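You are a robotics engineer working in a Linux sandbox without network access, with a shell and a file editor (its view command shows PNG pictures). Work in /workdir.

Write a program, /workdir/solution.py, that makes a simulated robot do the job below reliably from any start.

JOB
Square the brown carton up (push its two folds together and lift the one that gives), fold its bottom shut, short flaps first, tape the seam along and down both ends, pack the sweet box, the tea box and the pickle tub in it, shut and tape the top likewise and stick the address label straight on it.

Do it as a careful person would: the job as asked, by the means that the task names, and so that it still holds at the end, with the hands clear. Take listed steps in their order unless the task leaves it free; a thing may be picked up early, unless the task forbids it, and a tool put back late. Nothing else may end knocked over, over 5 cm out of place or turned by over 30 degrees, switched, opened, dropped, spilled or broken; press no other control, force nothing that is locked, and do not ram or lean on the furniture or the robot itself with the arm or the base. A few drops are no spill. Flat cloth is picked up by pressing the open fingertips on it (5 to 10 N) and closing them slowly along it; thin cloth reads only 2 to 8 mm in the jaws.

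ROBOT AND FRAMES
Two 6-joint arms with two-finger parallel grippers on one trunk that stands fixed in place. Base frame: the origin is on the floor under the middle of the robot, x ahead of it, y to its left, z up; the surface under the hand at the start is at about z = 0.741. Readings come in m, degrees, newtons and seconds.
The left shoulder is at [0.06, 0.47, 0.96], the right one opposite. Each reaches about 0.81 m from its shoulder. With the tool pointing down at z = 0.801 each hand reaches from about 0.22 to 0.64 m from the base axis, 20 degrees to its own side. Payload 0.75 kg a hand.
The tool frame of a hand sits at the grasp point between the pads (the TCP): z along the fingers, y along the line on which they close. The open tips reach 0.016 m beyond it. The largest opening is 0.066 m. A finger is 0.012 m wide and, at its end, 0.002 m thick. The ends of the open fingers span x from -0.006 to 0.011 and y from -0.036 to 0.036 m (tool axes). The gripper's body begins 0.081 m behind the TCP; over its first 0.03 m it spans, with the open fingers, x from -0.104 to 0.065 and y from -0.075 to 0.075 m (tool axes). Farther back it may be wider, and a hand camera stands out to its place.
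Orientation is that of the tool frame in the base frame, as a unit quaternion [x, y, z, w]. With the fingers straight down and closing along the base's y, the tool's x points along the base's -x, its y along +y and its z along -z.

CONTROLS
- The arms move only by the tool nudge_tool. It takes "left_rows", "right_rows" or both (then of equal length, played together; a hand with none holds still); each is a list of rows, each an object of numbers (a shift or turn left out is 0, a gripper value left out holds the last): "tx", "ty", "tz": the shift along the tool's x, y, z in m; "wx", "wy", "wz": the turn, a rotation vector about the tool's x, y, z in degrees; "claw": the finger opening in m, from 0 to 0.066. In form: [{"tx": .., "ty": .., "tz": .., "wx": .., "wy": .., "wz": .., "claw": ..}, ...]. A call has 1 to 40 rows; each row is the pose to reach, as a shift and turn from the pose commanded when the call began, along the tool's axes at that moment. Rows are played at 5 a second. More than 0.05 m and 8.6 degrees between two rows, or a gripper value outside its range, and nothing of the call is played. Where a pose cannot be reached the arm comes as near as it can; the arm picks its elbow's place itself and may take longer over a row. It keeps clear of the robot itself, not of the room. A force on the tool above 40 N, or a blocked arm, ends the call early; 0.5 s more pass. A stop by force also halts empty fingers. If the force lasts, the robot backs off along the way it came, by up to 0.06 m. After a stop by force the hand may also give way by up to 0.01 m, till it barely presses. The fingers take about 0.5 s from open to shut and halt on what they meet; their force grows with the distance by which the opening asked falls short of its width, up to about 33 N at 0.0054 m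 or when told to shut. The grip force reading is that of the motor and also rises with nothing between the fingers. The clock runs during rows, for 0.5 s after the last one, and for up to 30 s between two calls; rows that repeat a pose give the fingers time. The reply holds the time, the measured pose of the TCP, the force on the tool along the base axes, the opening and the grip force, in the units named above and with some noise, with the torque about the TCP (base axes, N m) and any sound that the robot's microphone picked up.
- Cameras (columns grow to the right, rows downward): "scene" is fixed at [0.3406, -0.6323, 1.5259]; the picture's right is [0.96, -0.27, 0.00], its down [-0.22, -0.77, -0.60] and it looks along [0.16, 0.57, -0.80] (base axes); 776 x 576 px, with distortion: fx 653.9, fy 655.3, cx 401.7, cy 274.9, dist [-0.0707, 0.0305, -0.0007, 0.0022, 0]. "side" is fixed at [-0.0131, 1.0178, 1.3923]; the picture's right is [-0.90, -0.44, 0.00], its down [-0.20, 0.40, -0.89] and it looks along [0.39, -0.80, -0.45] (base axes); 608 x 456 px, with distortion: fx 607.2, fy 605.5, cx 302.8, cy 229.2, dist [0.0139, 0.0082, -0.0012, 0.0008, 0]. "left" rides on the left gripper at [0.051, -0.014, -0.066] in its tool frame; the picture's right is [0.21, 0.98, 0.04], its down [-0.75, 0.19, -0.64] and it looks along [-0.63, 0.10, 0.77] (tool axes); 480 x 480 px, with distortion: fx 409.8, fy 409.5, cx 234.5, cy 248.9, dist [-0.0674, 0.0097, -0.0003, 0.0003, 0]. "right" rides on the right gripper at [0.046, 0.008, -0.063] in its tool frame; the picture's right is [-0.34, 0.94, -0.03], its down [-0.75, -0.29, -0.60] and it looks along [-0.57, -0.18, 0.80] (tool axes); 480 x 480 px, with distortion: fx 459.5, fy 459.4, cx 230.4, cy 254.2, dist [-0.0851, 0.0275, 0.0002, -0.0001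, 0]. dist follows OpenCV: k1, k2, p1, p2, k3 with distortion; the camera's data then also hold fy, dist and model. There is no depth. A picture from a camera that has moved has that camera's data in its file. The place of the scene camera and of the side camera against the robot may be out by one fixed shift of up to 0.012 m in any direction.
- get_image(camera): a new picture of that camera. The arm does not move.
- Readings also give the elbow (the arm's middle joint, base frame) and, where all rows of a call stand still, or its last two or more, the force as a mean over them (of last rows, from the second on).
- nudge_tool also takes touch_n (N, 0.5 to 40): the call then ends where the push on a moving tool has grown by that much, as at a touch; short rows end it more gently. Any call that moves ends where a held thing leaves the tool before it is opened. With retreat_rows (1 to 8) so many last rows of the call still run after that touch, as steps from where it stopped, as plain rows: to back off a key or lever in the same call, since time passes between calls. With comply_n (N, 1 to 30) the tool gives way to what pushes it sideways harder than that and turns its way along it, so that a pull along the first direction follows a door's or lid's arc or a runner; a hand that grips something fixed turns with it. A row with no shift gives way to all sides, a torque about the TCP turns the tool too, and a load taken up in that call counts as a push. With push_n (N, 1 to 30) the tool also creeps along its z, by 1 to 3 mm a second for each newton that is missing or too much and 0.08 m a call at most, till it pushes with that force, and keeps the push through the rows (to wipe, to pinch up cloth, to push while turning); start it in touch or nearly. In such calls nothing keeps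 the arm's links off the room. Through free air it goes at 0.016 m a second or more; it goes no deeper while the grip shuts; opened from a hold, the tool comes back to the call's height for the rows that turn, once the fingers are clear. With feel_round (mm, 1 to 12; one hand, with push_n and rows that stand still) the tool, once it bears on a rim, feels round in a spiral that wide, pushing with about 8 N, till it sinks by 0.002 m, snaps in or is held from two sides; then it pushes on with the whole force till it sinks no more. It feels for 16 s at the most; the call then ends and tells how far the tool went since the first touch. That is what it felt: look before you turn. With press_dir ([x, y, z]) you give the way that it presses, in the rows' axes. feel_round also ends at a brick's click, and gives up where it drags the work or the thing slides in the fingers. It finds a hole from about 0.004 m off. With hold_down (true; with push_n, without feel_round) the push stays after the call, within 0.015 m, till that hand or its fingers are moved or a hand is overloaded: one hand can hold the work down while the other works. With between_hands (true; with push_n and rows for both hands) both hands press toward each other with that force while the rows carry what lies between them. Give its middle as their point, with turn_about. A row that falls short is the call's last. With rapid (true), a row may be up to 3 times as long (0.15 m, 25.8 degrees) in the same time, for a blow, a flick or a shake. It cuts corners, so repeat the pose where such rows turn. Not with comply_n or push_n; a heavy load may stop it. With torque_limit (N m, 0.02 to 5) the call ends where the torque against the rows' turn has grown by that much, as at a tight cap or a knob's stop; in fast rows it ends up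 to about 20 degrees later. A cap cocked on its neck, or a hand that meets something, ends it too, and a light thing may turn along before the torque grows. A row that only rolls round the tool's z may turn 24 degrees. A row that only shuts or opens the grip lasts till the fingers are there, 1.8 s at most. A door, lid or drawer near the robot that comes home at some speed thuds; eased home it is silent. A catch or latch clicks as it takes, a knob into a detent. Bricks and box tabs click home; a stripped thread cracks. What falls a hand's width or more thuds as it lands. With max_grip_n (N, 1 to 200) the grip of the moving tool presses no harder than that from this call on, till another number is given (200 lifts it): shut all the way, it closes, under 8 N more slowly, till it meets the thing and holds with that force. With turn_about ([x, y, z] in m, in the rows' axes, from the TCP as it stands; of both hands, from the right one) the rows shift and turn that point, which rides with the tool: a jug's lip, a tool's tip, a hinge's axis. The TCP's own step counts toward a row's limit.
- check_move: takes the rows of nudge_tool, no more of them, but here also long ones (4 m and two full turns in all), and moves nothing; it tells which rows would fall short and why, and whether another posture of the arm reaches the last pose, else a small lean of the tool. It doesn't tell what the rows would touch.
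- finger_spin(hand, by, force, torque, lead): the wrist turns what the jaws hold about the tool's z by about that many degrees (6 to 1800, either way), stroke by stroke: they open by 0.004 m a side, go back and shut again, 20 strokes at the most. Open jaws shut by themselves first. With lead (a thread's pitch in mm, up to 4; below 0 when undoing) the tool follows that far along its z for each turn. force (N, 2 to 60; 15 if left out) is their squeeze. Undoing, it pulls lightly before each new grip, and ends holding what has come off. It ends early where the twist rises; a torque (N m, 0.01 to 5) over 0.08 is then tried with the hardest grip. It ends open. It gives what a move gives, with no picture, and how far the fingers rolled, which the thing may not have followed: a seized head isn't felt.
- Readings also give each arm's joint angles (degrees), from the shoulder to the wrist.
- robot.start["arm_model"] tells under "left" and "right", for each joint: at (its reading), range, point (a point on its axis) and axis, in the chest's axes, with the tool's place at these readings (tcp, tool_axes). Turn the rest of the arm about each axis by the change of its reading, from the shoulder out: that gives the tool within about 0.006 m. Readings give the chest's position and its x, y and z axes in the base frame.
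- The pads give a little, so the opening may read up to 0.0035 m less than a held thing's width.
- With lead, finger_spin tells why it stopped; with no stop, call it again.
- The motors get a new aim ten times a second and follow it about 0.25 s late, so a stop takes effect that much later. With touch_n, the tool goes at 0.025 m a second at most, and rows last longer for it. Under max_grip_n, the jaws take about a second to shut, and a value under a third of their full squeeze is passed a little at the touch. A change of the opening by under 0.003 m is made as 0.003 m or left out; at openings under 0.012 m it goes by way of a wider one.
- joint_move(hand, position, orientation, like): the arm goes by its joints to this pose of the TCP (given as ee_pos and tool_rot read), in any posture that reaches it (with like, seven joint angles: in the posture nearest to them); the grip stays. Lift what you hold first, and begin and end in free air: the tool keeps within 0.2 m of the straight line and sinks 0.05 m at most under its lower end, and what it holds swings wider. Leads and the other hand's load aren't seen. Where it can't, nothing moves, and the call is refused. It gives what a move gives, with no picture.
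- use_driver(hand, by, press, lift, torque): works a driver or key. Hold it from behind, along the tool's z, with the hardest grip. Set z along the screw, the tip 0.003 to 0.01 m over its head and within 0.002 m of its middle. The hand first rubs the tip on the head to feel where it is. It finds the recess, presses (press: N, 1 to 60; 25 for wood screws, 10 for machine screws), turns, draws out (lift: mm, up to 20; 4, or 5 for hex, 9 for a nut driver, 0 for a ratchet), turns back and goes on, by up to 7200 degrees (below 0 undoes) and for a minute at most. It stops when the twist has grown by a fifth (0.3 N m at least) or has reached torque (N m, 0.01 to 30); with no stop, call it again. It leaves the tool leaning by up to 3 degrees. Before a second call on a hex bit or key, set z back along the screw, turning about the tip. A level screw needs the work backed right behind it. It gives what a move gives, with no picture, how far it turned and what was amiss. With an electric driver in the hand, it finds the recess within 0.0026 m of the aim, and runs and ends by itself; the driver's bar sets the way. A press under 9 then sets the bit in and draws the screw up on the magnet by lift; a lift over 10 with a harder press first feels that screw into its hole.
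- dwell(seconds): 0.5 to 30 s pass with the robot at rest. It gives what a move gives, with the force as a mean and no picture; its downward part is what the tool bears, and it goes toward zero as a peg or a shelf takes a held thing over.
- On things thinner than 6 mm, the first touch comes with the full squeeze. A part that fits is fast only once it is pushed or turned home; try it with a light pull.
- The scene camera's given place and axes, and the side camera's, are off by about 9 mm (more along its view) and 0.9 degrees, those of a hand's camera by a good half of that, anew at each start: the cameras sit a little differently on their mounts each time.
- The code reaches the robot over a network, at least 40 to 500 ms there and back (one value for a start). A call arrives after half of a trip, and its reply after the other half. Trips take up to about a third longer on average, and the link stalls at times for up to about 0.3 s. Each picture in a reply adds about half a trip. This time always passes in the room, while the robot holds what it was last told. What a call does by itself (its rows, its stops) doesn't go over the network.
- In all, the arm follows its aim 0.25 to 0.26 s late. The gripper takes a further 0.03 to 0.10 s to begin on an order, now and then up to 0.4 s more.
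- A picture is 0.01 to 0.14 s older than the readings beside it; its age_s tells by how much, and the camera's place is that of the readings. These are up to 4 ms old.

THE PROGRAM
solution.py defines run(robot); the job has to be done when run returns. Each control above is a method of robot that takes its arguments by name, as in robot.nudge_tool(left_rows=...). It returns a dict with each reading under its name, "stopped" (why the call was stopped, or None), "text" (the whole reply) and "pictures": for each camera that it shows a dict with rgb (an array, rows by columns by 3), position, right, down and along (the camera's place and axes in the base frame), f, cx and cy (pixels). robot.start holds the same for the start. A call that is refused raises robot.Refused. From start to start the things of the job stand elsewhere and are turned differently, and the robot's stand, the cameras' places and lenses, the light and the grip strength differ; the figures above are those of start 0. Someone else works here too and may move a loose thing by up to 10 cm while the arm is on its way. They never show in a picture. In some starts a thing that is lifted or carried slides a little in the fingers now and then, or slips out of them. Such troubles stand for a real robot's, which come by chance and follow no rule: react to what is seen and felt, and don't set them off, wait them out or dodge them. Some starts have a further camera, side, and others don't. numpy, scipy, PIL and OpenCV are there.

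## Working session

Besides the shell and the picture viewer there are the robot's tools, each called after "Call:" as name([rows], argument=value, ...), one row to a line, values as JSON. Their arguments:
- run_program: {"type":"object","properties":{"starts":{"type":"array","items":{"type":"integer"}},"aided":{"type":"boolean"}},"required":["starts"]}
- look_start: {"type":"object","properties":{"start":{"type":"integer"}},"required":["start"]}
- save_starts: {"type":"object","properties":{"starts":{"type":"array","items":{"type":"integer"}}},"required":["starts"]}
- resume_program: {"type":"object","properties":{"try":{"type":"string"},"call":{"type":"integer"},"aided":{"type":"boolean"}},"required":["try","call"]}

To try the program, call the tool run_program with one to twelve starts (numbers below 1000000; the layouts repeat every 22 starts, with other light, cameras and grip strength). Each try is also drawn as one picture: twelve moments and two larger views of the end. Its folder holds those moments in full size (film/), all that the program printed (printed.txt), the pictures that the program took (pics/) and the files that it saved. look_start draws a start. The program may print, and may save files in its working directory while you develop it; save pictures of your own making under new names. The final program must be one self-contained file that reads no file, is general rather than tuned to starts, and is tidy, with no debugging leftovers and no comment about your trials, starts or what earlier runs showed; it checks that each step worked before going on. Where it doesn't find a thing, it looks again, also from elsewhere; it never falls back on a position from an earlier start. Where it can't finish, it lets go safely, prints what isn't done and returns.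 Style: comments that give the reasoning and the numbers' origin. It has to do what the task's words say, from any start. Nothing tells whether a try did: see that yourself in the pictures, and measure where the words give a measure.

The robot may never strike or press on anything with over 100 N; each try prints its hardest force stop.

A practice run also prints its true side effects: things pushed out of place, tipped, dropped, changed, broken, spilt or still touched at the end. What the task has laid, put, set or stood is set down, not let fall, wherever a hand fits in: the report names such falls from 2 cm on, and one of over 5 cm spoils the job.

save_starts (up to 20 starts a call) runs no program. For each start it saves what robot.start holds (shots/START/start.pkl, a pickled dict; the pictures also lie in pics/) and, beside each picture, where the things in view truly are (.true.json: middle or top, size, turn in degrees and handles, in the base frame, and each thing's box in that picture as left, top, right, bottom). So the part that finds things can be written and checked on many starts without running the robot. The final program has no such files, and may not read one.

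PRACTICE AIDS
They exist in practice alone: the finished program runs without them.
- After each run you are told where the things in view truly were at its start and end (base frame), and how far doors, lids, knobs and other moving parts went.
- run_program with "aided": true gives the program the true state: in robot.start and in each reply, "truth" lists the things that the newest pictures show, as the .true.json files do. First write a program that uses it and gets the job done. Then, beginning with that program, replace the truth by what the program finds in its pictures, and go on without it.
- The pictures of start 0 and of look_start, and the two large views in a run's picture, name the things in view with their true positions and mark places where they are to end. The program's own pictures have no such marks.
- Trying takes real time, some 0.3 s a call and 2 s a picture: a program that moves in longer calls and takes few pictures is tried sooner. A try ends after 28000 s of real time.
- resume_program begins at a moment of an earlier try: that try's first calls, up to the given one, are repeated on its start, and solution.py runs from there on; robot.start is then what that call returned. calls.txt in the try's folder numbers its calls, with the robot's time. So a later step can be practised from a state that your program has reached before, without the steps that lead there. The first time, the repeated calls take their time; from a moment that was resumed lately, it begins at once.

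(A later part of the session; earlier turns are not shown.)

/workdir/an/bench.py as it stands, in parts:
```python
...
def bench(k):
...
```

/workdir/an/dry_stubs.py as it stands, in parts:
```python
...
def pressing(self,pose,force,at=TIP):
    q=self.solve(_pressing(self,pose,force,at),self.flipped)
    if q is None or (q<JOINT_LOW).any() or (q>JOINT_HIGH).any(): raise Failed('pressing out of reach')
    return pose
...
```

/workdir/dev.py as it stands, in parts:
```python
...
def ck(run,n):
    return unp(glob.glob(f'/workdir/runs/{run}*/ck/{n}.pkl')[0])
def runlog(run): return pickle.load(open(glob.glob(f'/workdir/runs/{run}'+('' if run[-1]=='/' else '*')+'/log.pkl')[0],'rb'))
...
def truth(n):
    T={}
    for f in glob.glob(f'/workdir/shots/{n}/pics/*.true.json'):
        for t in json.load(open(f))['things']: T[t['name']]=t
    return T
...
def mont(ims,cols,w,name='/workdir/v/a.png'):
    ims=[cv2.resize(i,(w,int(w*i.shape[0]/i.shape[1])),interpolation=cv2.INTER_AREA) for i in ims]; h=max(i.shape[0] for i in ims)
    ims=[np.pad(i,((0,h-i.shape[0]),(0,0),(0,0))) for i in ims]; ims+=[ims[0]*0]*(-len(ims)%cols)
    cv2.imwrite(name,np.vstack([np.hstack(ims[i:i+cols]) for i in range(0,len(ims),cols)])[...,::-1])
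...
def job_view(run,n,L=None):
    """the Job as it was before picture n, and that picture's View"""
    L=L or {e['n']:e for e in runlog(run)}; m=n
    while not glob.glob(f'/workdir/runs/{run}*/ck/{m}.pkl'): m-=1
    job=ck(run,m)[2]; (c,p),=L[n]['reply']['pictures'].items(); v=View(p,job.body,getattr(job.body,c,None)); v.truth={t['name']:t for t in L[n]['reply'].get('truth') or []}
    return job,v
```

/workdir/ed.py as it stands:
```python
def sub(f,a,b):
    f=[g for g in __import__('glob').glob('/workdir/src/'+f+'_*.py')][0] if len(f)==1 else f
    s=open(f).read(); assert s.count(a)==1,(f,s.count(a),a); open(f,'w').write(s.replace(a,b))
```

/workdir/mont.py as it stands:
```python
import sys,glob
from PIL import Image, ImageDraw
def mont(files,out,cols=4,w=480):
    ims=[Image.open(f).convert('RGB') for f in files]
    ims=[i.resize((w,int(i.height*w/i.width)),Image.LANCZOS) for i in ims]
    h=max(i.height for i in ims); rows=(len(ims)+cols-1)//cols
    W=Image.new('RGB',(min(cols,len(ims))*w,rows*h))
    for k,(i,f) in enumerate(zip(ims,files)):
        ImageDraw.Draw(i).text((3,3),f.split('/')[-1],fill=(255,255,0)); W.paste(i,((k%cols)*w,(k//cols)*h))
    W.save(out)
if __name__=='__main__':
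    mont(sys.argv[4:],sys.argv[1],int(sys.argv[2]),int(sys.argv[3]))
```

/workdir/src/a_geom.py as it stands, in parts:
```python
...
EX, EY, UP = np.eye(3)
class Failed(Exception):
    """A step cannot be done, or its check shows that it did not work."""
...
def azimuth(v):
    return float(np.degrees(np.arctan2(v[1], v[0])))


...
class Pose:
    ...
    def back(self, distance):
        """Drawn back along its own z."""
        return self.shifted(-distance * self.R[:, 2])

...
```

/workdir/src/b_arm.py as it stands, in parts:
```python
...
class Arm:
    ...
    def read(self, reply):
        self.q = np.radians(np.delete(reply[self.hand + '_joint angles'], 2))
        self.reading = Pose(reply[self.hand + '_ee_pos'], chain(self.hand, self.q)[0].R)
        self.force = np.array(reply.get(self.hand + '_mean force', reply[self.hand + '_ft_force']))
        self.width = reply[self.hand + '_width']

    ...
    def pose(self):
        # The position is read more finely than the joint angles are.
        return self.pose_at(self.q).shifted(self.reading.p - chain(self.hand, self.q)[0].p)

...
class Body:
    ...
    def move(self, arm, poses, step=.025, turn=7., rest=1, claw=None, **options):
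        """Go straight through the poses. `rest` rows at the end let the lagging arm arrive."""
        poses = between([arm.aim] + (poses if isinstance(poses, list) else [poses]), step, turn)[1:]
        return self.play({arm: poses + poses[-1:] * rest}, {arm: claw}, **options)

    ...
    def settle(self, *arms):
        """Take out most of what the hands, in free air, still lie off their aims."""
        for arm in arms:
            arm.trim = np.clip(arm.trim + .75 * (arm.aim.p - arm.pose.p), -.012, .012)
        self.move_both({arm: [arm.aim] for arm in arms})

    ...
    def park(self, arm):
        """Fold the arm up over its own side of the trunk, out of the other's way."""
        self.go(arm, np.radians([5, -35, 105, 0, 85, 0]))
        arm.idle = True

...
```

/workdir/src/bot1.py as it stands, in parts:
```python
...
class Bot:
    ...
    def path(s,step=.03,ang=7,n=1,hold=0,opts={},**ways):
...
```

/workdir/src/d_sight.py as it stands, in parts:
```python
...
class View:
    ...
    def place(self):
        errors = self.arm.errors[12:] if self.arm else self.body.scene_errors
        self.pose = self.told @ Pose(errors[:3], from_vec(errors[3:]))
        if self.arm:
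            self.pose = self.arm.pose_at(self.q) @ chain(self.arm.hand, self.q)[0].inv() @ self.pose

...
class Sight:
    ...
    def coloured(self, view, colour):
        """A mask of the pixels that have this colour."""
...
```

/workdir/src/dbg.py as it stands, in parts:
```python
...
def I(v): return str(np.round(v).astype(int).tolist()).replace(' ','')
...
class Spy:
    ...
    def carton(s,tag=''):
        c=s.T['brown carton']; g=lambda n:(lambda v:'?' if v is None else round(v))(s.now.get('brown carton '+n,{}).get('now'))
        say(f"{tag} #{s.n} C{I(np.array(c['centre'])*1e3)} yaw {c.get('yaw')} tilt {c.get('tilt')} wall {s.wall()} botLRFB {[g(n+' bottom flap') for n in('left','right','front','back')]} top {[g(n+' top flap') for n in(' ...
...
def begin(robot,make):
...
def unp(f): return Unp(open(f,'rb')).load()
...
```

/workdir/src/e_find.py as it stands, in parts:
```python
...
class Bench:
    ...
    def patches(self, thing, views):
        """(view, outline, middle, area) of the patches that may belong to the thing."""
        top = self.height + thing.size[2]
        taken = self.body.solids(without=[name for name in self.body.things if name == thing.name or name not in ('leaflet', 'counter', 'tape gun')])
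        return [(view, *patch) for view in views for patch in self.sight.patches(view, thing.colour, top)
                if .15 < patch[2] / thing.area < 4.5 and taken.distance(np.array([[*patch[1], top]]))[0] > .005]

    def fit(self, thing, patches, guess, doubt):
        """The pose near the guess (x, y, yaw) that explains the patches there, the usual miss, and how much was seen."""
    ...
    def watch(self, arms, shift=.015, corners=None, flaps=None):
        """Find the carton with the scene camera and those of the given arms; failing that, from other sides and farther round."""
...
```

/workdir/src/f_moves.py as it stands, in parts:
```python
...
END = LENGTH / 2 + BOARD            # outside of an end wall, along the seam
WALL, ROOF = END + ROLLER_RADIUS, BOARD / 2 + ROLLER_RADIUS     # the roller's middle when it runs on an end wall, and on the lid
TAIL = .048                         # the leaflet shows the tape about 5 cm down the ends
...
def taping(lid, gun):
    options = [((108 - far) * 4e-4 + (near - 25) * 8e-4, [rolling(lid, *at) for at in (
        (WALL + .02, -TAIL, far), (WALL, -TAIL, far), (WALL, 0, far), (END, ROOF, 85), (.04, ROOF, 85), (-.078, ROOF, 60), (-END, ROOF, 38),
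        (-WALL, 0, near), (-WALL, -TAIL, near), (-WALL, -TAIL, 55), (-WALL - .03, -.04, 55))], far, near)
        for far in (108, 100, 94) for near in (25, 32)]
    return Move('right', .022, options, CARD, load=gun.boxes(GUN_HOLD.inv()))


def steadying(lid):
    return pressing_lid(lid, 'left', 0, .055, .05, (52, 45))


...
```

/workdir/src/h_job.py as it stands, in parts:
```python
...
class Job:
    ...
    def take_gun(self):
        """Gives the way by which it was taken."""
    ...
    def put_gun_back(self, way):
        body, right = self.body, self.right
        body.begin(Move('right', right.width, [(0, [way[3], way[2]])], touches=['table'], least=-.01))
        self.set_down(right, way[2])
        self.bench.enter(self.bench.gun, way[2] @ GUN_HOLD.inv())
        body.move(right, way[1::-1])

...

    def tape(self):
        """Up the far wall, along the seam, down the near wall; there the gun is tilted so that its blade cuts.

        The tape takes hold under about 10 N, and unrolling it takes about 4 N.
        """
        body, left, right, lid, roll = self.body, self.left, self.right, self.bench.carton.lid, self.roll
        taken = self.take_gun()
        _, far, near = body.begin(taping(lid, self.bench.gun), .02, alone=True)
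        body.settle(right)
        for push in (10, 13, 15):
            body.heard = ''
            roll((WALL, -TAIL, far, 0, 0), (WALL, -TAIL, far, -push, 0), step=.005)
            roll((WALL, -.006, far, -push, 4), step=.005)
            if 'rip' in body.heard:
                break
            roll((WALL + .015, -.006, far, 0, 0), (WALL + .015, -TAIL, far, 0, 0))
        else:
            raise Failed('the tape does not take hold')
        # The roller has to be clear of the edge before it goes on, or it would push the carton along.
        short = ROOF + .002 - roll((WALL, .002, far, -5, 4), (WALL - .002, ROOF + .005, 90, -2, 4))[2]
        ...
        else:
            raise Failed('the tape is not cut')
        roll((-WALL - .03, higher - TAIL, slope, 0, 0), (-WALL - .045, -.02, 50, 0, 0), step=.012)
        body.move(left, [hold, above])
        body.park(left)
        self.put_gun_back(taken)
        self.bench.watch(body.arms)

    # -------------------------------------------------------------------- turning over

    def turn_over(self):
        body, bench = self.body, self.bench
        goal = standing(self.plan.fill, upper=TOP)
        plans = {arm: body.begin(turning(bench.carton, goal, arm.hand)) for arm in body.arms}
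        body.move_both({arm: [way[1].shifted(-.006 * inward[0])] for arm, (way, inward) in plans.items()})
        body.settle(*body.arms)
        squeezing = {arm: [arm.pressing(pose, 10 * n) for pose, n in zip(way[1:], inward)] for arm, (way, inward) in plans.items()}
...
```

```bash
cd /workdir && cat > /tmp/e.py <<'EOF'
import re
from ed import sub
s=open('src/h_job.py').read()
a=s.index("    def tape(self):"); b=s.index("    # -------------------------------------------------------------------- turning over")
new='''    def begin_strip(self, far):
        """Up the far wall and along a third of the seam. Gives whether the tape ran from the wall in one piece.

        The tape takes hold under about 10 N. Unrolling it takes about 4 N and is heard as a rip.
        """
        body, roll = self.body, self.roll
        for push in (10, 13, 15, 15):
            body.settle(self.right)
            # The roller rises as it comes in: rolled back over its own start, the tape would snap.
            body.heard = ''
            roll((WALL + .004, -TAIL - .006, far, 0, 0), (WALL, -TAIL, far, -push, 2), (WALL, .012 - TAIL, far, -push, 4), step=.005)
            body.heard = ''
            roll((WALL, -.006, far, -push, 4), step=.005)
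            if body.heard.endswith('rip'):
                # The roller has to be clear of the edge before it goes on, or it would push the carton along.
                short = ROOF + .002 - roll((WALL, .002, far, -5, 4), (WALL - .002, ROOF + .005, 90, -2, 4))[2]
                over = ROOF + .005 + max(short, 0)
                roll((WALL - .002, over, 90, -2, 4), (END - .008, over, 85, -4, 2), (END - .016, ROOF, 85, -4, -7), (.04, ROOF, 85, -4, -8))
                roll((.04, ROOF, 85, 0, -10))
                if body.heard.endswith('rip'):
                    return 'snap' not in body.heard
                roll((.04, ROOF + .025, 85, 0, 0), (WALL + .02, ROOF + .025, 90, 0, 0), step=.015)
            roll((WALL + .02, 0, far, 0, 0), (WALL + .02, -TAIL - .006, far, 0, 0), step=.015)
        raise Failed('the tape does not take hold')

    def end_strip(self, near):
        """On along the seam and down the near wall; there the gun is tilted so that its blade cuts. Gives whether it was one piece."""
        body, roll = self.body, self.roll
        body.heard = ''
        roll((.03, ROOF, 85, -4, -8), (-.078, ROOF, 60, -4, -8), (-END, ROOF, 38, -4, -5))
        short = roll((-WALL, ROOF, 30, -4, 0), (-WALL - .004, .006, near, -3, -1))[0] + WALL
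        over = WALL + .004 + max(short, 0)
        deep = roll((-over, .006, near, -3, -1), (-over, -.008, near, 0, -4), (-WALL, -.014, near, 10, -2), (-WALL, -.02, near, 10, -1), step=.005)[0] + WALL
        whole = 'snap' not in body.heard
        # The push turns the gun in the jaws. Then the roller seems to be in the wall, and it is lower than it seems.
        low = np.clip(1.3 * deep, .004, .016) - TAIL
        roll((-WALL, low, near, 10, -1), step=.005)
        for higher, slope in ((0, 46), (0, 54), (.002, 60), (.009, 54), (.011, 64), (.016, 70)):
            roll((-WALL, low + higher, slope, 10, -1))
            if body.heard.endswith('snap'):
                roll((-WALL - .03, low + higher, slope, 0, 0), (-WALL - .045, -.02, 50, 0, 0), step=.012)
                return whole
        raise Failed('the tape is not cut')

    def tape(self):
        body, left, lid = self.body, self.left, self.bench.carton.lid
        taken = self.take_gun()
        _, far, near = body.begin(taping(lid, self.bench.gun), .02, alone=True)
        whole = self.begin_strip(far)
        # That much tape holds the flaps. The left hand makes way and holds the carton from the side.
        body.move(left, [left.pose, left.pose.back(.08)], step=.015)
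        (above, hold), = body.begin(steadying(lid), .015)
        body.move(left, [hold, left.pressing(hold, -18 * UP)], step=.01)
        if not (self.end_strip(near) and whole):
            self.roll((-WALL - .02, ROOF + .03, 50, 0, 0), (-.06, ROOF + .03, 65, 0, 0), (.04, ROOF + .025, 85, 0, 0), (WALL + .02, ROOF + .025, 90, 0, 0),
                      (WALL + .02, 0, far, 0, 0), (WALL + .02, -TAIL - .006, far, 0, 0), step=.018)
            self.begin_strip(far)
            self.end_strip(near)
        body.move(left, [hold, above])
        body.park(left)
        self.put_gun_back(taken)
        self.bench.watch(body.arms)

'''
open('src/h_job.py','w').write(s[:a]+new+s[b:])
sub('h',"""            body.heard = ''
            roll((WALL + .004, -TAIL""","""            roll((WALL + .004, -TAIL""")
sub('f',"""(near - 25) * 8e-4""","""(near - 20) * 4e-4""")
sub('f',"""(WALL + .02, -TAIL, far), (WALL, -TAIL, far)""","""(WALL + .02, -TAIL - .006, far), (WALL, -TAIL, far)""")
sub('f',"""(-WALL, 0, near), (-WALL, -TAIL, near), (-WALL, -TAIL, 55), (-WALL - .03, -.04, 55))""","""(-WALL, 0, near), (-WALL, -.038, near), (-WALL, -.038, 55), (-WALL - .03, -.035, 55))""")
sub('f',"for near in (25, 32)]","for near in (20, 26)]")
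EOF
./py /tmp/e.py; cat src/d_sight.py; cat dev.py | head -60
```

```text
# ======================================================================== seeing

def told_pose(picture):
    return Pose(picture['position'], axes_zx(picture['along'], np.array(picture['right'])))


class View:
    """A picture, with the camera that took it. The camera's true pose follows the calibration as that improves."""

    def __init__(self, picture, body, arm=None):
        self.rgb, self.body, self.arm = picture['rgb'], body, arm
        self.told, self.q = told_pose(picture), arm and arm.q
        self.focal = np.array([picture['f'], picture.get('fy', picture['f'])])
        self.centre, self.dist = np.array([picture['cx'], picture['cy']]), picture.get('dist', np.zeros(5))
        self.size = np.array(self.rgb.shape[1::-1])
        # Logarithms: brightness, red against green, green against blue. Shade changes only the first.
        r, g, b = cv2.split(np.log(cv2.GaussianBlur(self.rgb.astype(np.float32), (0, 0), .6) + 6))
        self.tones = np.dstack([(r + g + b) / 3, r - g, g - b])
        # Of its own arm, a hand's camera sees the fingers and what they carry.
        self.robot = Solids(TRUNK + [b for a in body.arms for b in a.boxes()[len(BODY) * (a is arm):]])
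        self.place()

    def place(self):
        errors = self.arm.errors[12:] if self.arm else self.body.scene_errors
        self.pose = self.told @ Pose(errors[:3], from_vec(errors[3:]))
        if self.arm:
            self.pose = self.arm.pose_at(self.q) @ chain(self.arm.hand, self.q)[0].inv() @ self.pose

    def pixels(self, points):
        """Where the points appear. Those far outside the picture are put just outside it."""
        local = (points - self.pose.p) @ self.pose.R
        x, y = (np.clip(local[..., k] / np.maximum(local[..., 2], 1e-4), -1, 1) for k in (0, 1))
        k1, k2, p1, p2, _ = self.dist
        r = x * x + y * y
        scale = 1 + r * (k1 + r * k2) + 2 * (p1 * y + p2 * x)
        return np.stack([x * scale + p2 * r, y * scale + p1 * r], -1) * self.focal + self.centre

    def ground(self, pixels, height):
        """The points at that height which appear at the pixels."""
        flat = cv2.undistortPoints(((pixels - self.centre) / self.focal).reshape(-1, 1, 2), np.eye(3), np.array(self.dist))
        rays = np.column_stack([flat[:, 0], np.ones(len(flat))]) @ self.pose.R.T
        return self.pose.p + rays * ((height - self.pose.p[2]) / np.minimum(rays[:, 2:], -.05))

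    def tones_at(self, pixels):
        flat = pixels.reshape(len(pixels), -1, 2).astype(np.float32)
        tones = cv2.remap(self.tones, flat, None, cv2.INTER_LINEAR, borderMode=cv2.BORDER_CONSTANT, borderValue=(np.nan,) * 3)
        return tones.reshape(*pixels.shape[:-1], 3)

    def sees(self, points, boxes=(), margin=.003):
        """Whether each point lies in the picture, hidden neither by the robot nor by the boxes."""
        at = self.pixels(points)
        seen = ((at > 4) & (at < self.size - 5)).all(1) & ~self.robot.hide(self.pose.p, points, margin)
        return seen & ~Solids(boxes).hide(self.pose.p, points, -.0003) if len(boxes) else seen


def warm(tones):
    """Card, tape and wood, as against the robot, the floor and paper."""
    return (tones[..., 1] + tones[..., 2] > .18) & (tones[..., 1] > -.15) & (tones[..., 2] > .02)


def pale(tones):
    return (np.abs(tones[..., 1:]).max(-1) < .22) & (tones[..., 0] > 4.4)


@lru_cache(maxsize=None)
def rim(half_x, half_y):
    """A rectangle's edges in pieces of about 2 cm, each as its start, its end and a point 1 mm inside."""
    corners = np.array([(1, 1, 0), (-1, 1, 0), (-1, -1, 0), (1, -1, 0)]) * [half_x, half_y, 0]
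    pieces = []
    for a, b in zip(corners, np.roll(corners, -1, 0)):
        n = max(1, round(norm(b - a) / .022))
        pieces += [a + np.outer(k + np.array([.1, .9, .5]), b - a) / n + np.outer([0, 0, .001], np.cross(UP, unit(b - a)))
                   for k in range(n)]
    return np.array(pieces)


class Edges:
    """The pieces of edge that a view should show of some plates, and how much each shift of a
    piece across itself, by up to `reach` pixels, looks like the end of an even face."""

    def __init__(self, view, plates, reach, looks=warm, only=None):
        self.view, self.reach = view, reach
        local, index = [np.zeros((0, 3, 3))], []
        for k in range(len(plates)) if only is None else only:
            facing = unit(view.pose.p - plates[k].pose.p) @ plates[k].pose.R[:, 2]
            if abs(facing) > .12:
                local.append(rim(*plates[k].half[:2].round(4)) + UP * np.sign(facing) * plates[k].half[2])
                index += [k] * len(local[-1])
        self.local, self.index = np.concatenate(local), np.array(index, int)
        if index:
            start, end, inside = self.points(plates).transpose(1, 0, 2)
            # Where the face runs on into the next plate, as over an unbent crease, there is no edge to see.
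            seen = view.sees(inside, plates) & (np.abs(Solids(plates).distance(2.5 * (start + end) - 4 * inside)) > .0005)
            self.local, self.index = self.local[seen], self.index[seen]
        start, end, inside = view.pixels(self.points(plates)).transpose(1, 0, 2)
        self.middle, normal = (start + end) / 2, (end - start)[:, ::-1] * [1, -1]
        normal *= np.sign(((self.middle - inside) * normal).sum(1, keepdims=True))
        self.normal = normal / (np.linalg.norm(normal, axis=1, keepdims=True) + 1e-9)
        self.evidence = np.zeros((0, 2 * reach + 1), np.float32)
        if len(start):
            along = start[:, None] + np.linspace(0, 1, 7)[:, None] * (end - start)[:, None]
            profile = view.tones_at(along[:, :, None] + np.arange(-reach - 7, reach + 2)[:, None] * self.normal[:, None, None]).mean(1)
            at = {k: profile[:, 7 + k:8 + k + 2 * reach] for k in range(-7, 2)}
            step, uneven = (np.linalg.norm(d * [1, 3, 2], axis=2)
                            for d in (at[1] - at[-1], (at[-2] + at[-3]) / 2 - (at[-5] + at[-6] + at[-7]) / 3))
            # Asking for an even inside passes over the wood's grain and the far side of the board's cut edge.
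            self.evidence = np.nan_to_num(np.log1p(step / .03) * np.exp(-(uneven / (.06 + .2 * step)) ** 2)
                                          * looks(at[-3])).astype(np.float32)

    def points(self, plates):
        R, p = np.array([b.pose.R for b in plates]), np.array([b.pose.p for b in plates])
        return self.local @ R[self.index].transpose(0, 2, 1) + p[self.index, None]

    def shifts(self, plates):
        return ((self.view.pixels(self.points(plates)[:, :2]).mean(1) - self.middle) * self.normal).sum(1)

    def match(self):
        """Each piece's best shift, to a fraction of a pixel, and a weight for it."""
        k = np.clip(self.evidence.argmax(1), 1, 2 * self.reach - 1)
        a, b, c = (self.evidence[np.arange(len(k)), k + d] for d in (-1, 0, 1))
        self.found = k - self.reach + np.clip(.5 * (a - c) / np.minimum(a - 2 * b + c, -1e-6), -.5, .5)
        self.weight = np.clip(b - GRAIN, 0, 1) * (b >= a) * (b >= c)
        return self

    def misses(self, plates):
        return (self.shifts(plates) - self.found) * self.weight

    def hits(self, plates):
        return (self.weight > .25) & (np.abs(self.shifts(plates) - self.found) < 1.3)

    def share(self, plates):
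        return self.hits(plates).sum() / (len(self.found) + 8)


GRAIN = .6          # the evidence that a picture's grain gives by itself


def search(views, shape, x, spans, count, looks=warm, only=None):
    """The best of a grid of `count` values for each of shape's numbers, within `spans` of x, and its score."""
    x, spans = np.array(x, float), np.array(spans, float)
    steps = np.diag(spans)[spans > 0]
    grid = np.array(list(itertools.product(np.linspace(-1, 1, count), repeat=len(steps))), np.float32)
    scores = -1e-3 * (grid ** 2).sum(1)
    for view in views:
        edges = Edges(view, shape(x), 1, looks, only)
        if len(edges.index):
            slopes = np.array([edges.shifts(shape(x + .1 * step)) * 10 for step in steps], np.float32)
            edges = Edges(view, shape(x), int(min(np.abs(slopes).sum(0).max(), 110)) + 1, looks, only)
            slack = int(np.median(np.linalg.norm(slopes, axis=0)) / (count - 1) + 1.5)
            evidence = np.maximum(cv2.dilate(edges.evidence, np.ones((1, 2 * slack + 1))), GRAIN) - GRAIN
            shifts = np.clip((grid @ slopes + edges.reach + .5).astype(int), 0, 2 * edges.reach)
            scores += np.minimum(evidence, 1.5)[np.arange(len(evidence)), shifts].sum(1)
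    return x + grid[scores.argmax()] @ steps, float(scores.max())


def scan(views, shape, seeds, spans, looks=warm):
    """The best place among those within `spans` of any seed."""
    def best(places, spans, keep):
        return sorted((search(views, shape, x, spans, 9, looks) for x in places), key=lambda found: -found[1])[:keep]

    return best([x for x, _ in best(seeds, spans, 8)], .35 * np.array(spans), 1)[0][0]


def around(x, spans, counts):
    """A grid of seeds about x, so spaced that their spans overlap a little."""
    return x + 1.8 * np.array(spans) * list(itertools.product(*(np.arange(n) - (n - 1) / 2 for n in counts)))


def polish(views, shape, x, spans, looks=warm, only=None, reaches=(7, 4, 2)):
    """Fit shape's numbers to the nearest edges. Gives them, the share of the pieces that were found, and the pieces."""
    x, spans = np.array(x, float), np.array(spans, float)
    steps = np.diag(spans)[spans > 0]
    for reach in reaches:
        plates = shape(x)
        edges = [Edges(view, plates, reach, looks, only).match() for view in views]

        def misses(change):
            moved = shape(x + change @ steps)
            return np.concatenate([e.misses(moved) for e in edges] + [change * 2])

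        x = x + least_squares(misses, np.zeros(len(steps)), loss='cauchy', f_scale=reach / 3, max_nfev=8).x @ steps
    plates = shape(x)
    found = np.concatenate([e.hits(plates) for e in edges])
    return x, float(found.sum() / (len(found) + 8)), edges


BEARINGS = np.array([heading(a)[:2] for a in range(0, 360, 12)])


def fit_outline(sightings, corners, x, doubt, blinds):
    """Fit x so that corners(x) fill the convex outline of the pixels in each (view, pixels).

    Where the picture's border, the robot or one of the boxes `blinds` may cut the outline, the
    thing may be larger. Gives x, the usual miss (m) and how many whole outlines it rests on.
    """
    x, doubt, measures = np.array(x, float), np.array(doubt), []
    first = corners(x)
    for view, pixels in sightings:
        reach = pixels @ BEARINGS.T
        beyond = view.ground(pixels[reach.argmax(0)] + 3 * BEARINGS, first[:, 2].mean())
        measures.append((view, reach.max(0) + .5, view.sees(beyond, blinds), norm(first.mean(0) - view.pose.p) / view.focal[0]))

    def misses(change):
        points = corners(x + change * doubt)
        over = [((view.pixels(points) @ BEARINGS.T).max(0) - reach, whole) for view, reach, whole, _ in measures]
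        return np.concatenate([np.where(whole, d, np.minimum(d, 0)) for d, whole in over] + [3 * change])

    change = np.zeros(len(x))
    for scale in (10, 1.5):
        change = least_squares(misses, change, bounds=(-3, 3), loss='cauchy' if scale < 2 else 'soft_l1', f_scale=scale, max_nfev=25).x
    whole = np.concatenate([m[2] for m in measures])
    metres = np.abs(misses(change)[:-len(x)]) * np.repeat([m[3] for m in measures], len(BEARINGS))
    return x + change * doubt, float(np.minimum(metres[whole], .006).mean()) if whole.any() else 1., whole.sum() / len(BEARINGS)


CARD_TONE = np.array([0, .19, .27])         # the carton's colour against white paper


class Sight:
    """Takes pictures, and picks out colours in them."""

    def __init__(self, body):
        self.body = body
        self.casts = {}         # each camera's colour cast
        self.wood = 0.          # the yellowest that the table gets
        self.mounts = {arm: arm.reading.inv() @ told_pose(body.reply['pictures'][arm.hand]) for arm in body.arms}

    def picture(self, arm=None):
        name = arm.hand if arm else 'scene'
        return View(self.body.robot.get_image(camera=name)['pictures'][name], self.body, arm)

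    def look(self, arm, target, distance, swerve=0., dip=60., roll=None):
        """A picture of `target` by the hand's camera, as nearly as the arm can from the given side.

        swerve: how far the view's heading departs from that of the arm; roll: 180 has the camera under the hand.
        """
        body, side, options = self.body, SIDE[arm.hand], []
        rolls = [(abs(d) * 5e-5, roll + d) for d in (0, -20, 20)] if roll is not None else [(0, r) for r in range(45, 360, 45)]
        for turn, lower, (cost, r) in itertools.product((0, -15, 15, -30, 30), (0, 8, 16, 24, 32, -8), rolls):
            along = heading(azimuth(target - shoulder(arm.hand)) + side * (swerve + turn))
            along = along * cosd(dip - lower) - UP * sind(dip - lower)
            # The fingers fill the picture's lower corners, so the target is put above its middle.
            R = axes_zx(along, np.cross(along, UP)) @ rot(UP, side * r) @ rot(EX, -6)
            options.append((cost + abs(turn) * 1e-4 + abs(lower) * 1.5e-4, [Pose(target - along * distance, R) @ self.mounts[arm].inv()]))
        body.begin(Move(arm.hand, OPEN, options, load=arm.load, least=.015))
        arm.idle = True
        return self.picture(arm)

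    def learn_colours(self, views, card, wood):
        """From points that lie on the carton and on the bare table."""
        def tones(view, points):
            return view.tones_at(view.pixels(points))[view.sees(points)]

        for arm in {view.arm for view in views}:
            seen = np.concatenate([tones(view, card) for view in views if view.arm is arm])
            self.casts[arm] = (np.median(seen, axis=0) - CARD_TONE) * [0, 1, 1]
        self.wood = np.percentile(np.concatenate([tones(view, wood) - self.casts[view.arm] for view in views])[:, 2], 96)

    def coloured(self, view, colour):
        """A mask of the pixels that have this colour."""
        light, red, yellow = cv2.split(cv2.GaussianBlur(view.tones, (0, 0), .7) - np.float32(self.casts.get(view.arm, 0)))
        lit = light > 3.2
        if colour == 'green':
            return lit & (red < .15 * yellow - .12) & (yellow > .06)
        if colour == 'pink':
            return lit & (red - yellow > .12) & (red > .1) & (red < .78)
        if colour == 'red':
            return lit & (red - .25 * yellow > .55)
        if colour == 'tape':
            return lit & (red > .17 + .2 * yellow) & (red < .6) & (yellow > .5)
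        # The exposure follows the scene, so brightness is judged against that of wood and card.
        table = warm(view.tones)
        light = light - (np.percentile(light[table], 70) if table.mean() > .02 else 4.9)
        if colour == 'white':
            return (np.abs(red) < .13) & (np.abs(yellow) < .16) & (light > -.1)
        # Yellow; where the lamp glares on it, it is nearly white.
        return lit & (red > -.03) & (red < .17 + .2 * yellow) & (np.maximum(yellow - self.wood, 0) / .14 + np.maximum(light, 0) / .33 > 1)

    def patches(self, view, colour, height):
        """For each patch of that colour: its outline in pixels, and the middle and area that it has if it lies at that height."""
        mask = cv2.morphologyEx(self.coloured(view, colour).astype(np.uint8), cv2.MORPH_CLOSE, np.ones((3, 3)))
        mask = cv2.morphologyEx(mask, cv2.MORPH_OPEN, np.ones((3, 3)))
        for contour in cv2.findContours(mask, cv2.RETR_EXTERNAL, cv2.CHAIN_APPROX_SIMPLE)[0]:
            if cv2.contourArea(contour) > 60:
                pixels = cv2.convexHull(contour)[:, 0].astype(float)
                shape = cv2.moments(view.ground(pixels, height)[:, :2].astype(np.float32) * 1e3)
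                if shape['m00'] > 0:
                    yield pixels, np.array([shape['m10'], shape['m01']]) / shape['m00'] / 1e3, shape['m00'] / 1e6
"""from dev import * : loads the sources into this namespace (offline analysis)"""
import sys,glob,os
_src=''.join(open(f).read() for f in sorted(glob.glob('/workdir/src/[a-z]_*.py'))+['/workdir/src/dbg.py'])
_cwd=os.getcwd(); os.makedirs('/tmp/mock',exist_ok=True); os.chdir('/tmp/mock'); exec(compile(_src,'src','exec')); os.chdir(_cwd)
def ck(run,n):
    return unp(glob.glob(f'/workdir/runs/{run}*/ck/{n}.pkl')[0])
def runlog(run): return pickle.load(open(glob.glob(f'/workdir/runs/{run}'+('' if run[-1]=='/' else '*')+'/log.pkl')[0],'rb'))
say=print
import json
def truth(n):
    T={}
    for f in glob.glob(f'/workdir/shots/{n}/pics/*.true.json'):
        for t in json.load(open(f))['things']: T[t['name']]=t
    return T
def shot(n): return pickle.load(open(f'/workdir/shots/{n}/start.pkl','rb'))
LAY=pickle.load(open('/workdir/an/lay.pkl','rb'))
class Rb:
    def __init__(s,start): s.start=start
def views_of(run,upto=10**9):
    """body and the Views of a run"""
    L=runlog(run); b=Body(Rb(L[0]['reply'])); V=[]
    for e in L[1:upto]:
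        if e['kind']=='get_image':
            (c,p),=e['reply']['pictures'].items(); v=View(p,b,getattr(b,c,None)); v.n=e['n']; v.truth={t['name']:t for t in e['reply'].get('truth') or []}; V.append(v)
        else: b.note(e['reply'])
    return b,V
def shot_view(n):
    s=shot(n); b=Body(Rb(s)); return b,View(s['pictures']['scene'],b)
def mont(ims,cols,w,name='/workdir/v/a.png'):
    ims=[cv2.resize(i,(w,int(w*i.shape[0]/i.shape[1])),interpolation=cv2.INTER_AREA) for i in ims]; h=max(i.shape[0] for i in ims)
    ims=[np.pad(i,((0,h-i.shape[0]),(0,0),(0,0))) for i in ims]; ims+=[ims[0]*0]*(-len(ims)%cols)
    cv2.imwrite(name,np.vstack([np.hstack(ims[i:i+cols]) for i in range(0,len(ims),cols)])[...,::-1])
np.set_printoptions(precision=2,suppress=True,linewidth=200)
def job_view(run,n,L=None):
    """the Job as it was before picture n, and that picture's View"""
    L=L or {e['n']:e for e in runlog(run)}; m=n
    while not glob.glob(f'/workdir/runs/{run}*/ck/{m}.pkl'): m-=1
    job=ck(run,m)[2]; (c,p),=L[n]['reply']['pictures'].items(); v=View(p,job.body,getattr(job.body,c,None)); v.truth={t['name']:t for t in L[n]['reply'].get('truth') or []}
    return job,v
```

```bash
cd /workdir && cat runs/059_start31/log.txt runs/059_start33/log.txt runs/059_start28/log.txt | cut -c1-160; ls runs/059_start31/p runs/059_start33/p | tr '\n' ' '
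```

```text
== CK s0 #0 t=0.0
-- finding the things
spot #35 address label False
spot #38 address label False
spot #41 address label False
spot #44 address label False
spot #47 address label False
spot #50 address label False
spot #53 address label False
spot #56 address label False
spot #59 tea box False
spot #62 pickle tub False
gauge [-8,-8,0] -1.0
survey #65 sweet box True ERR [-1,-5] 0
survey #65 address label True ERR [-18,-22] 85
== CK s1 #65 t=85.4
real 168
== CK s0 #0 t=0.0
-- finding the things
spot #39 address label False
spot #42 address label False
spot #45 pickle tub False
spot #48 pickle tub False
spot #51 pickle tub False
spot #54 pickle tub False
spot #57 pickle tub False
spot #60 pickle tub False
spot #63 pickle tub False
spot #66 pickle tub False
spot #69 pickle tub False
spot #72 pickle tub False
spot #75 pickle tub False
EXC 75 Failed('the pickle tub is nowhere to be seen') main>survey>seek | [] 
real 162
== CK s0 #0 t=0.0
-- finding the things
spot #34 pickle tub False
gauge [3,16,2] 1.2
survey #37 pickle tub True ERR [-1,-13] -10
== CK s1 #37 t=63.1
real 137
runs/059_start31/p: 001_scene.png 003_left.png 005_right.png 006_scene.png 008_right.png 010_right.png 012_right.png 014_right.png 016_right.png 018_right.png 020_right.png 022_left.png 024_left.png 026_left.png 028_left.png 030_left.png 032_left.png 034_left.png 035_scene.png 037_left.png 038_scene.png 040_left.png 041_scene.png 043_left.png 044_scene.png 046_left.png 047_scene.png 049_left.png 050_scene.png 052_right.png 053_scene.png 055_right.png 056_scene.png 058_right.png 059_scene.png 061_left.png 062_scene.png 064_left.png 065_scene.png  runs/059_start33/p: 001_scene.png 003_left.png 005_right.png 006_scene.png 008_right.png 011_right.png 014_right.png 017_right.png 019_right.png 021_right.png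 023_right.png 026_left.png 028_left.png 030_left.png 032_left.png 034_left.png 036_left.png 038_left.png 039_scene.png 041_left.png 042_scene.png 044_left.png 045_scene.png 047_left.png 048_scene.png 050_left.png 051_scene.png 053_left.png 054_scene.png 056_left.png 057_scene.png 059_left.png 060_scene.png 062_right.png 063_scene.png 065_right.png 066_scene.png 068_right.png 069_scene.png 071_right.png 072_scene.png 074_right.png 075_scene.png 
```

```bash
cd /workdir && python3 mont.py v/a.png 4 380 runs/059_start31/p/{003_left,034_left,035_scene,037_left}.png runs/059_start33/p/{003_left,038_left,039_scene,044_left}.png runs/059_start28/p/{003_left,033_left,034_scene,036_left}.png; ls runs/059_start28/p | tail -5
```

```text
031_left.png
033_left.png
034_scene.png
036_left.png
037_scene.png
```

View /workdir/v/a.png

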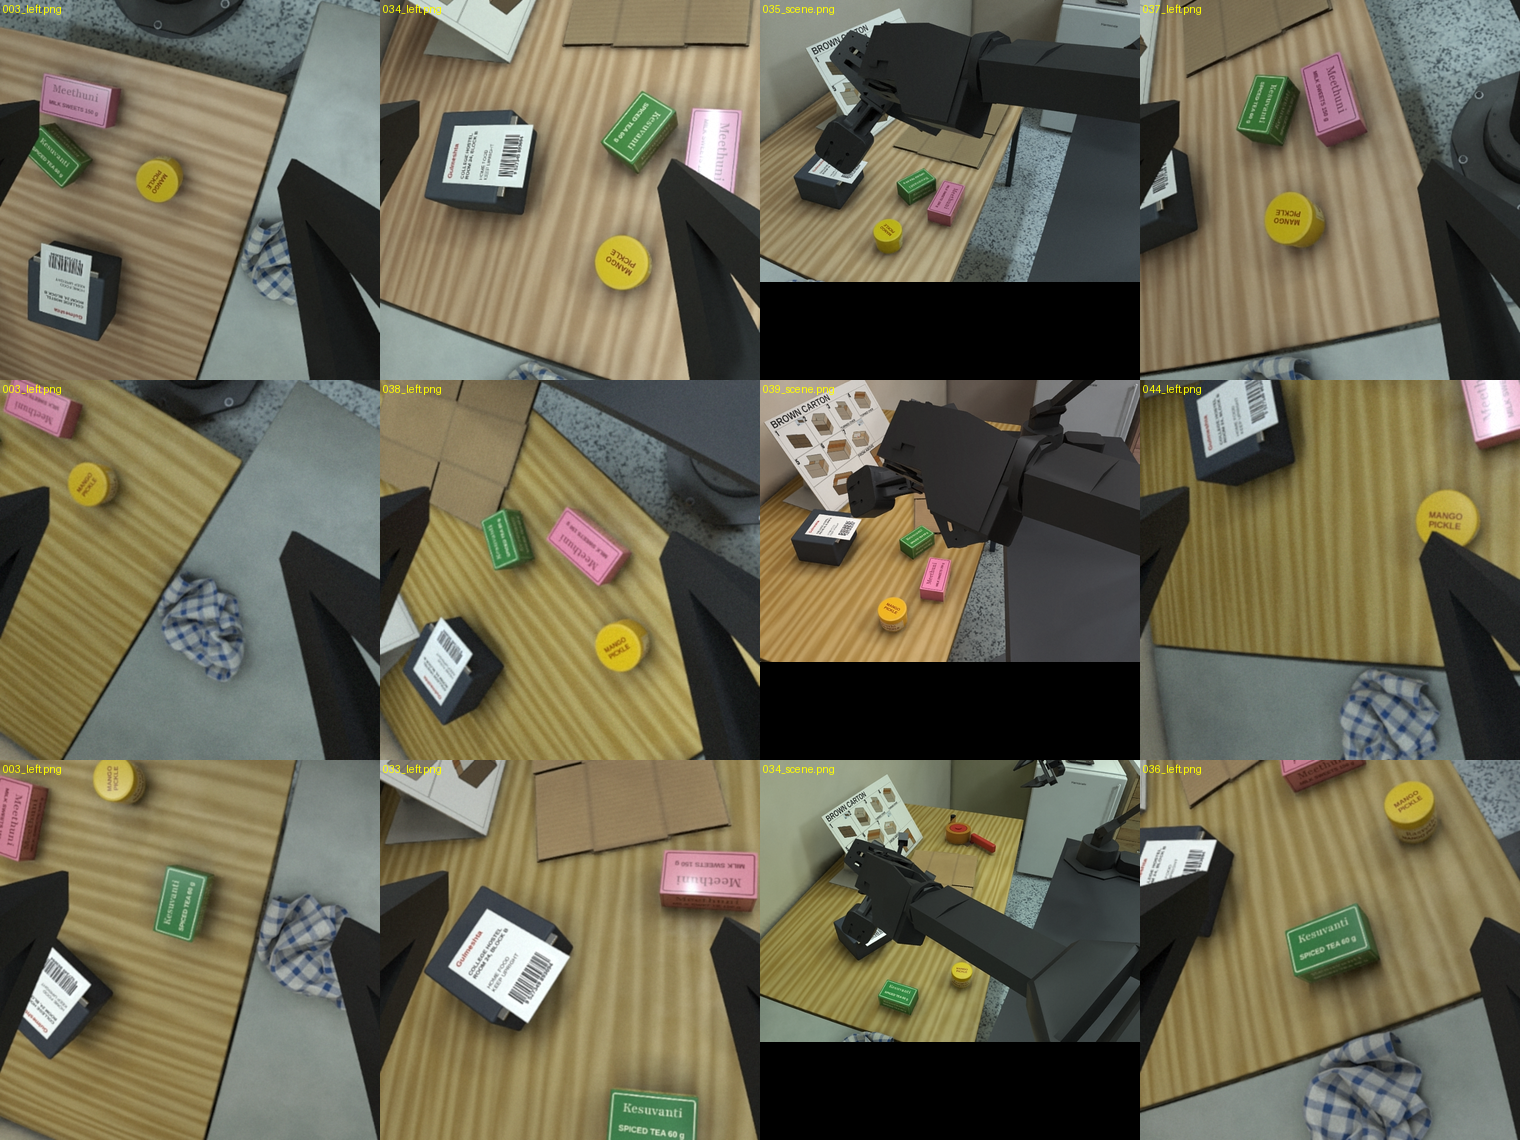

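```bash
cd /workdir && cat > an/mask.py <<'EOF'
"""./py an/mask.py colour RUN n n n [RUN n n ..]"""
from dev import *
ims=[]
for a in sys.argv[1:]:
    if a.isalpha(): colour=a; continue
    if '_' in a:
        run=a; L={e['n']:e for e in runlog(run)}; last=max(int(os.path.basename(f)[:-4]) for f in glob.glob(f'runs/{run}*/ck/*.pkl')); J=ck(run,last)[2]
        print(run,'casts',[(k and k.hand,v) for k,v in J.bench.sight.casts.items()],'wood',J.bench.sight.wood,'h',J.bench.height); continue
    job,v=job_view(run,int(a),L); job.bench.sight.casts={k and getattr(job,k.hand):c for k,c in J.bench.sight.casts.items()}; job.bench.sight.wood=J.bench.sight.wood
    m=job.bench.sight.coloured(v,colour); im=v.rgb.copy(); im[m]=im[m]*.4+np.array([0,0,255])*.6; ims.append(im)
mont(ims,4,340)
EOF
./py an/mask.py white 059_start31 3 34 059_start33 38 39 yellow 38 44 059_start28 3 36; ./py - <<'EOF'
from dev import *
for n in range(22,44): 
    t=truth(n); print(n,[t.get(k,{}).get('size') for k in('address label','label feeder')],t.get('address label',{}).get('centre',[0]*3)[2]-t.get('label feeder',{}).get('centre',[0]*3)[2]) if n in(28,31,33,40) else 0
EOF
```

```text
059_start31 casts [(None, array([ 0.  , -0.12,  0.01])), ('right', array([ 0.  , -0.05,  0.08])), ('left', array([ 0.  , -0.09, -0.01]))] wood 0.4361371767520885 h 0.7328959784778035
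059_start33 casts [(None, array([nan, nan, nan])), ('right', array([ 0.  , -0.03, -0.09])), ('left', array([ 0.  , -0.08,  0.02]))] wood nan h 0.7427837649336821
059_start28 casts [(None, array([ 0.  , -0.08,  0.16])), ('right', array([0.  , 0.01, 0.06])), ('left', array([ 0.  , -0.04,  0.03]))] wood 0.49927855014801026 h 0.741712919185789
28 [[0.076, 0.114, 0.0], None] 0.82
31 [[0.076, 0.114, 0.0], None] 0.808
33 [[0.076, 0.114, 0.0], None] 0.818
40 [[0.076, 0.114, 0.0], [0.12, 0.118, 0.075]] 0.038000000000000034
```

View /workdir/v/a.png

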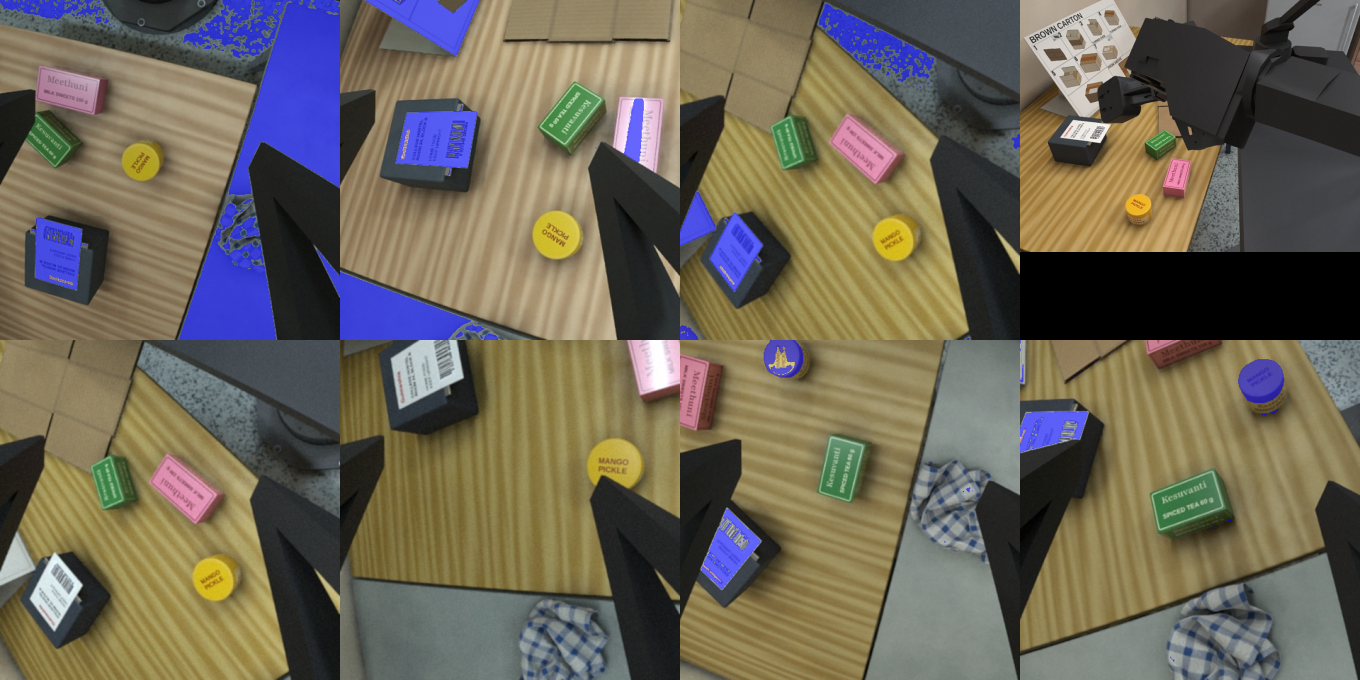

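```bash
cd /workdir && ./py - <<'EOF'
from dev import *
for s in (26,27,28,31,34,36,39,41,42,43):
    n,T,job=unp(f'runs/059_start{s}/ck_s1.pkl'); b=job.bench; G=job.G
    lf=b.body.things['leaflet'][0].pose; t=T.get('leaflet')
    print(s,s%22,'table',I((G@b.table).p*1e3),round(azimuth(b.table.R[:,0])),'leaflet',I((G@lf).p*1e3),round(azimuth(lf.R[:,0])),t and (t['centre'],t['yaw']), 'label',T['address label']['centre'][:2])
EOF
```

```text
26 4 table [327,377,744] 0 leaflet [903,-194,840] 0 ([0.854, -0.191, 0.877], -90.0) label [0.533, 0.231]
27 5 table [275,435,739] 1 leaflet [874,-191,834] 8 ([0.827, -0.198, 0.872], -82.0) label [0.635, 0.131]
28 6 table [206,269,744] 9 leaflet [874,-243,839] 5 ([0.827, -0.248, 0.877], -84.0) label [0.582, 0.144]
31 9 table [312,403,733] 4 leaflet [837,-187,828] -3 ([0.79, -0.183, 0.866], -94.0) label [0.644, 0.199]
34 12 table [329,389,737] -1 leaflet [896,-226,833] 5 None label [0.617, 0.14]
36 14 table [217,379,736] 4 leaflet [843,-113,833] 6 ([0.796, -0.12, 0.871], -84.0) label [0.572, 0.173]
39 17 table [231,486,738] 5 leaflet [822,-90,833] 10 ([0.776, -0.097, 0.871], -80.0) label [0.585, 0.188]
41 19 table [215,400,732] 9 leaflet [892,-114,827] 8 None label [0.572, 0.173]
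42 20 table [265,238,731] -9 leaflet [750,-435,826] -8 ([0.702, -0.426, 0.864], -100.0) label [0.55, -0.024]
43 21 table [407,392,738] -14 leaflet [783,-297,834] -16 None label [0.586, 0.118]
```

```bash
cd /workdir && ./py - <<'EOF'
from dev import *
run='059_start31'; L={e['n']:e for e in runlog(run)}
job,_=job_view(run,37,L); b=job.bench
V=[]
for n in (3,34,35,22,24,26,28,30,32):
    j,v=job_view(run,n,L); v.arm=v.arm and getattr(job,v.arm.hand); v.body=job.body; v.place(); V.append(v); v.n=n
for p in b.patches(b.label,V): print(p[0].n,p[2],round(p[3]/b.label.area,2))
for v in V[:2]:
    print(v.n,[ (lambda r:(r[0] and I(r[0].p*1e3),r[0] and round(azimuth(r[0].R[:,0])),round(r[1]*1e3,1),round(r[2],2)))(b.fit(b.label,b.patches(b.label,[v]),[.64,.2,y],(.1,.1,200))) for y in(-60,0,60)])
print([ (lambda r:(r[0] and I(r[0].p*1e3),r[0] and round(azimuth(r[0].R[:,0])),round(r[1]*1e3,1),round(r[2],2)))(b.fit(b.label,b.patches(b.label,V),[.64,.2,y],(.1,.1,200))) for y in(-60,0,60)])
print(V[1].truth['address label'])
print(np.degrees(job.left.errors[:6]),job.left.errors[6:9]*1e3,job.left.errors[12:15]*1e3)
EOF
```

```text
3 [0.6  0.48] 2.23
3 [0.64 0.21] 1.0
3 [0.31 0.42] 4.26
3 [0.29 0.12] 0.3
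34 [0.64 0.45] 1.24
34 [0.64 0.21] 1.02
34 [0.74 0.02] 1.39
35 [0.53 0.45] 0.21
35 [0.26 0.17] 0.2
35 [0.61 0.21] 0.75
35 [0.24 0.03] 3.92
35 [0.63 0.02] 0.25
35 [ 0.24 -0.21] 0.8
22 [ 0.69 -0.07] 1.6
22 [ 0.67 -0.28] 0.15
22 [ 0.36 -0.12] 0.43
28 [ 0.88 -1.79] 1.67
28 [ 0.37 -0.09] 0.95
28 [ 0.69 -0.18] 1.44
30 [ 0.33 -0.16] 0.61
32 [ 0.69 -0.11] 1.05
3 [('[643,210,733]', -106, 3.5, np.float64(1.0)), ('[642,211,733]', 9, 0.5, np.float64(1.0)), ('[643,210,733]', 75, 3.4, np.float64(1.0))]
34 [('[645,210,733]', -105, 3.1, np.float64(0.5)), ('[645,210,733]', 9, 0.2, np.float64(0.5)), ('[645,210,733]', 75, 3.1, np.float64(0.5))]
[('[636,199,733]', -70, 4.6, np.float64(2.5)), ('[643,210,733]', 8, 2.9, np.float64(2.5)), ('[643,210,733]', 75, 4.3, np.float64(2.5))]
{'name': 'address label', 'centre': [0.644, 0.199, 0.808], 'size': [0.076, 0.114, 0.0], 'yaw': -82.0, 'tilt': 0, 'foot_top_z': [0.807, 0.809]}
[-0.82 -0.5   0.05  0.23  1.27 -1.26] [ 0.75  2.44 -0.31] [0.23 5.56 5.46]
```

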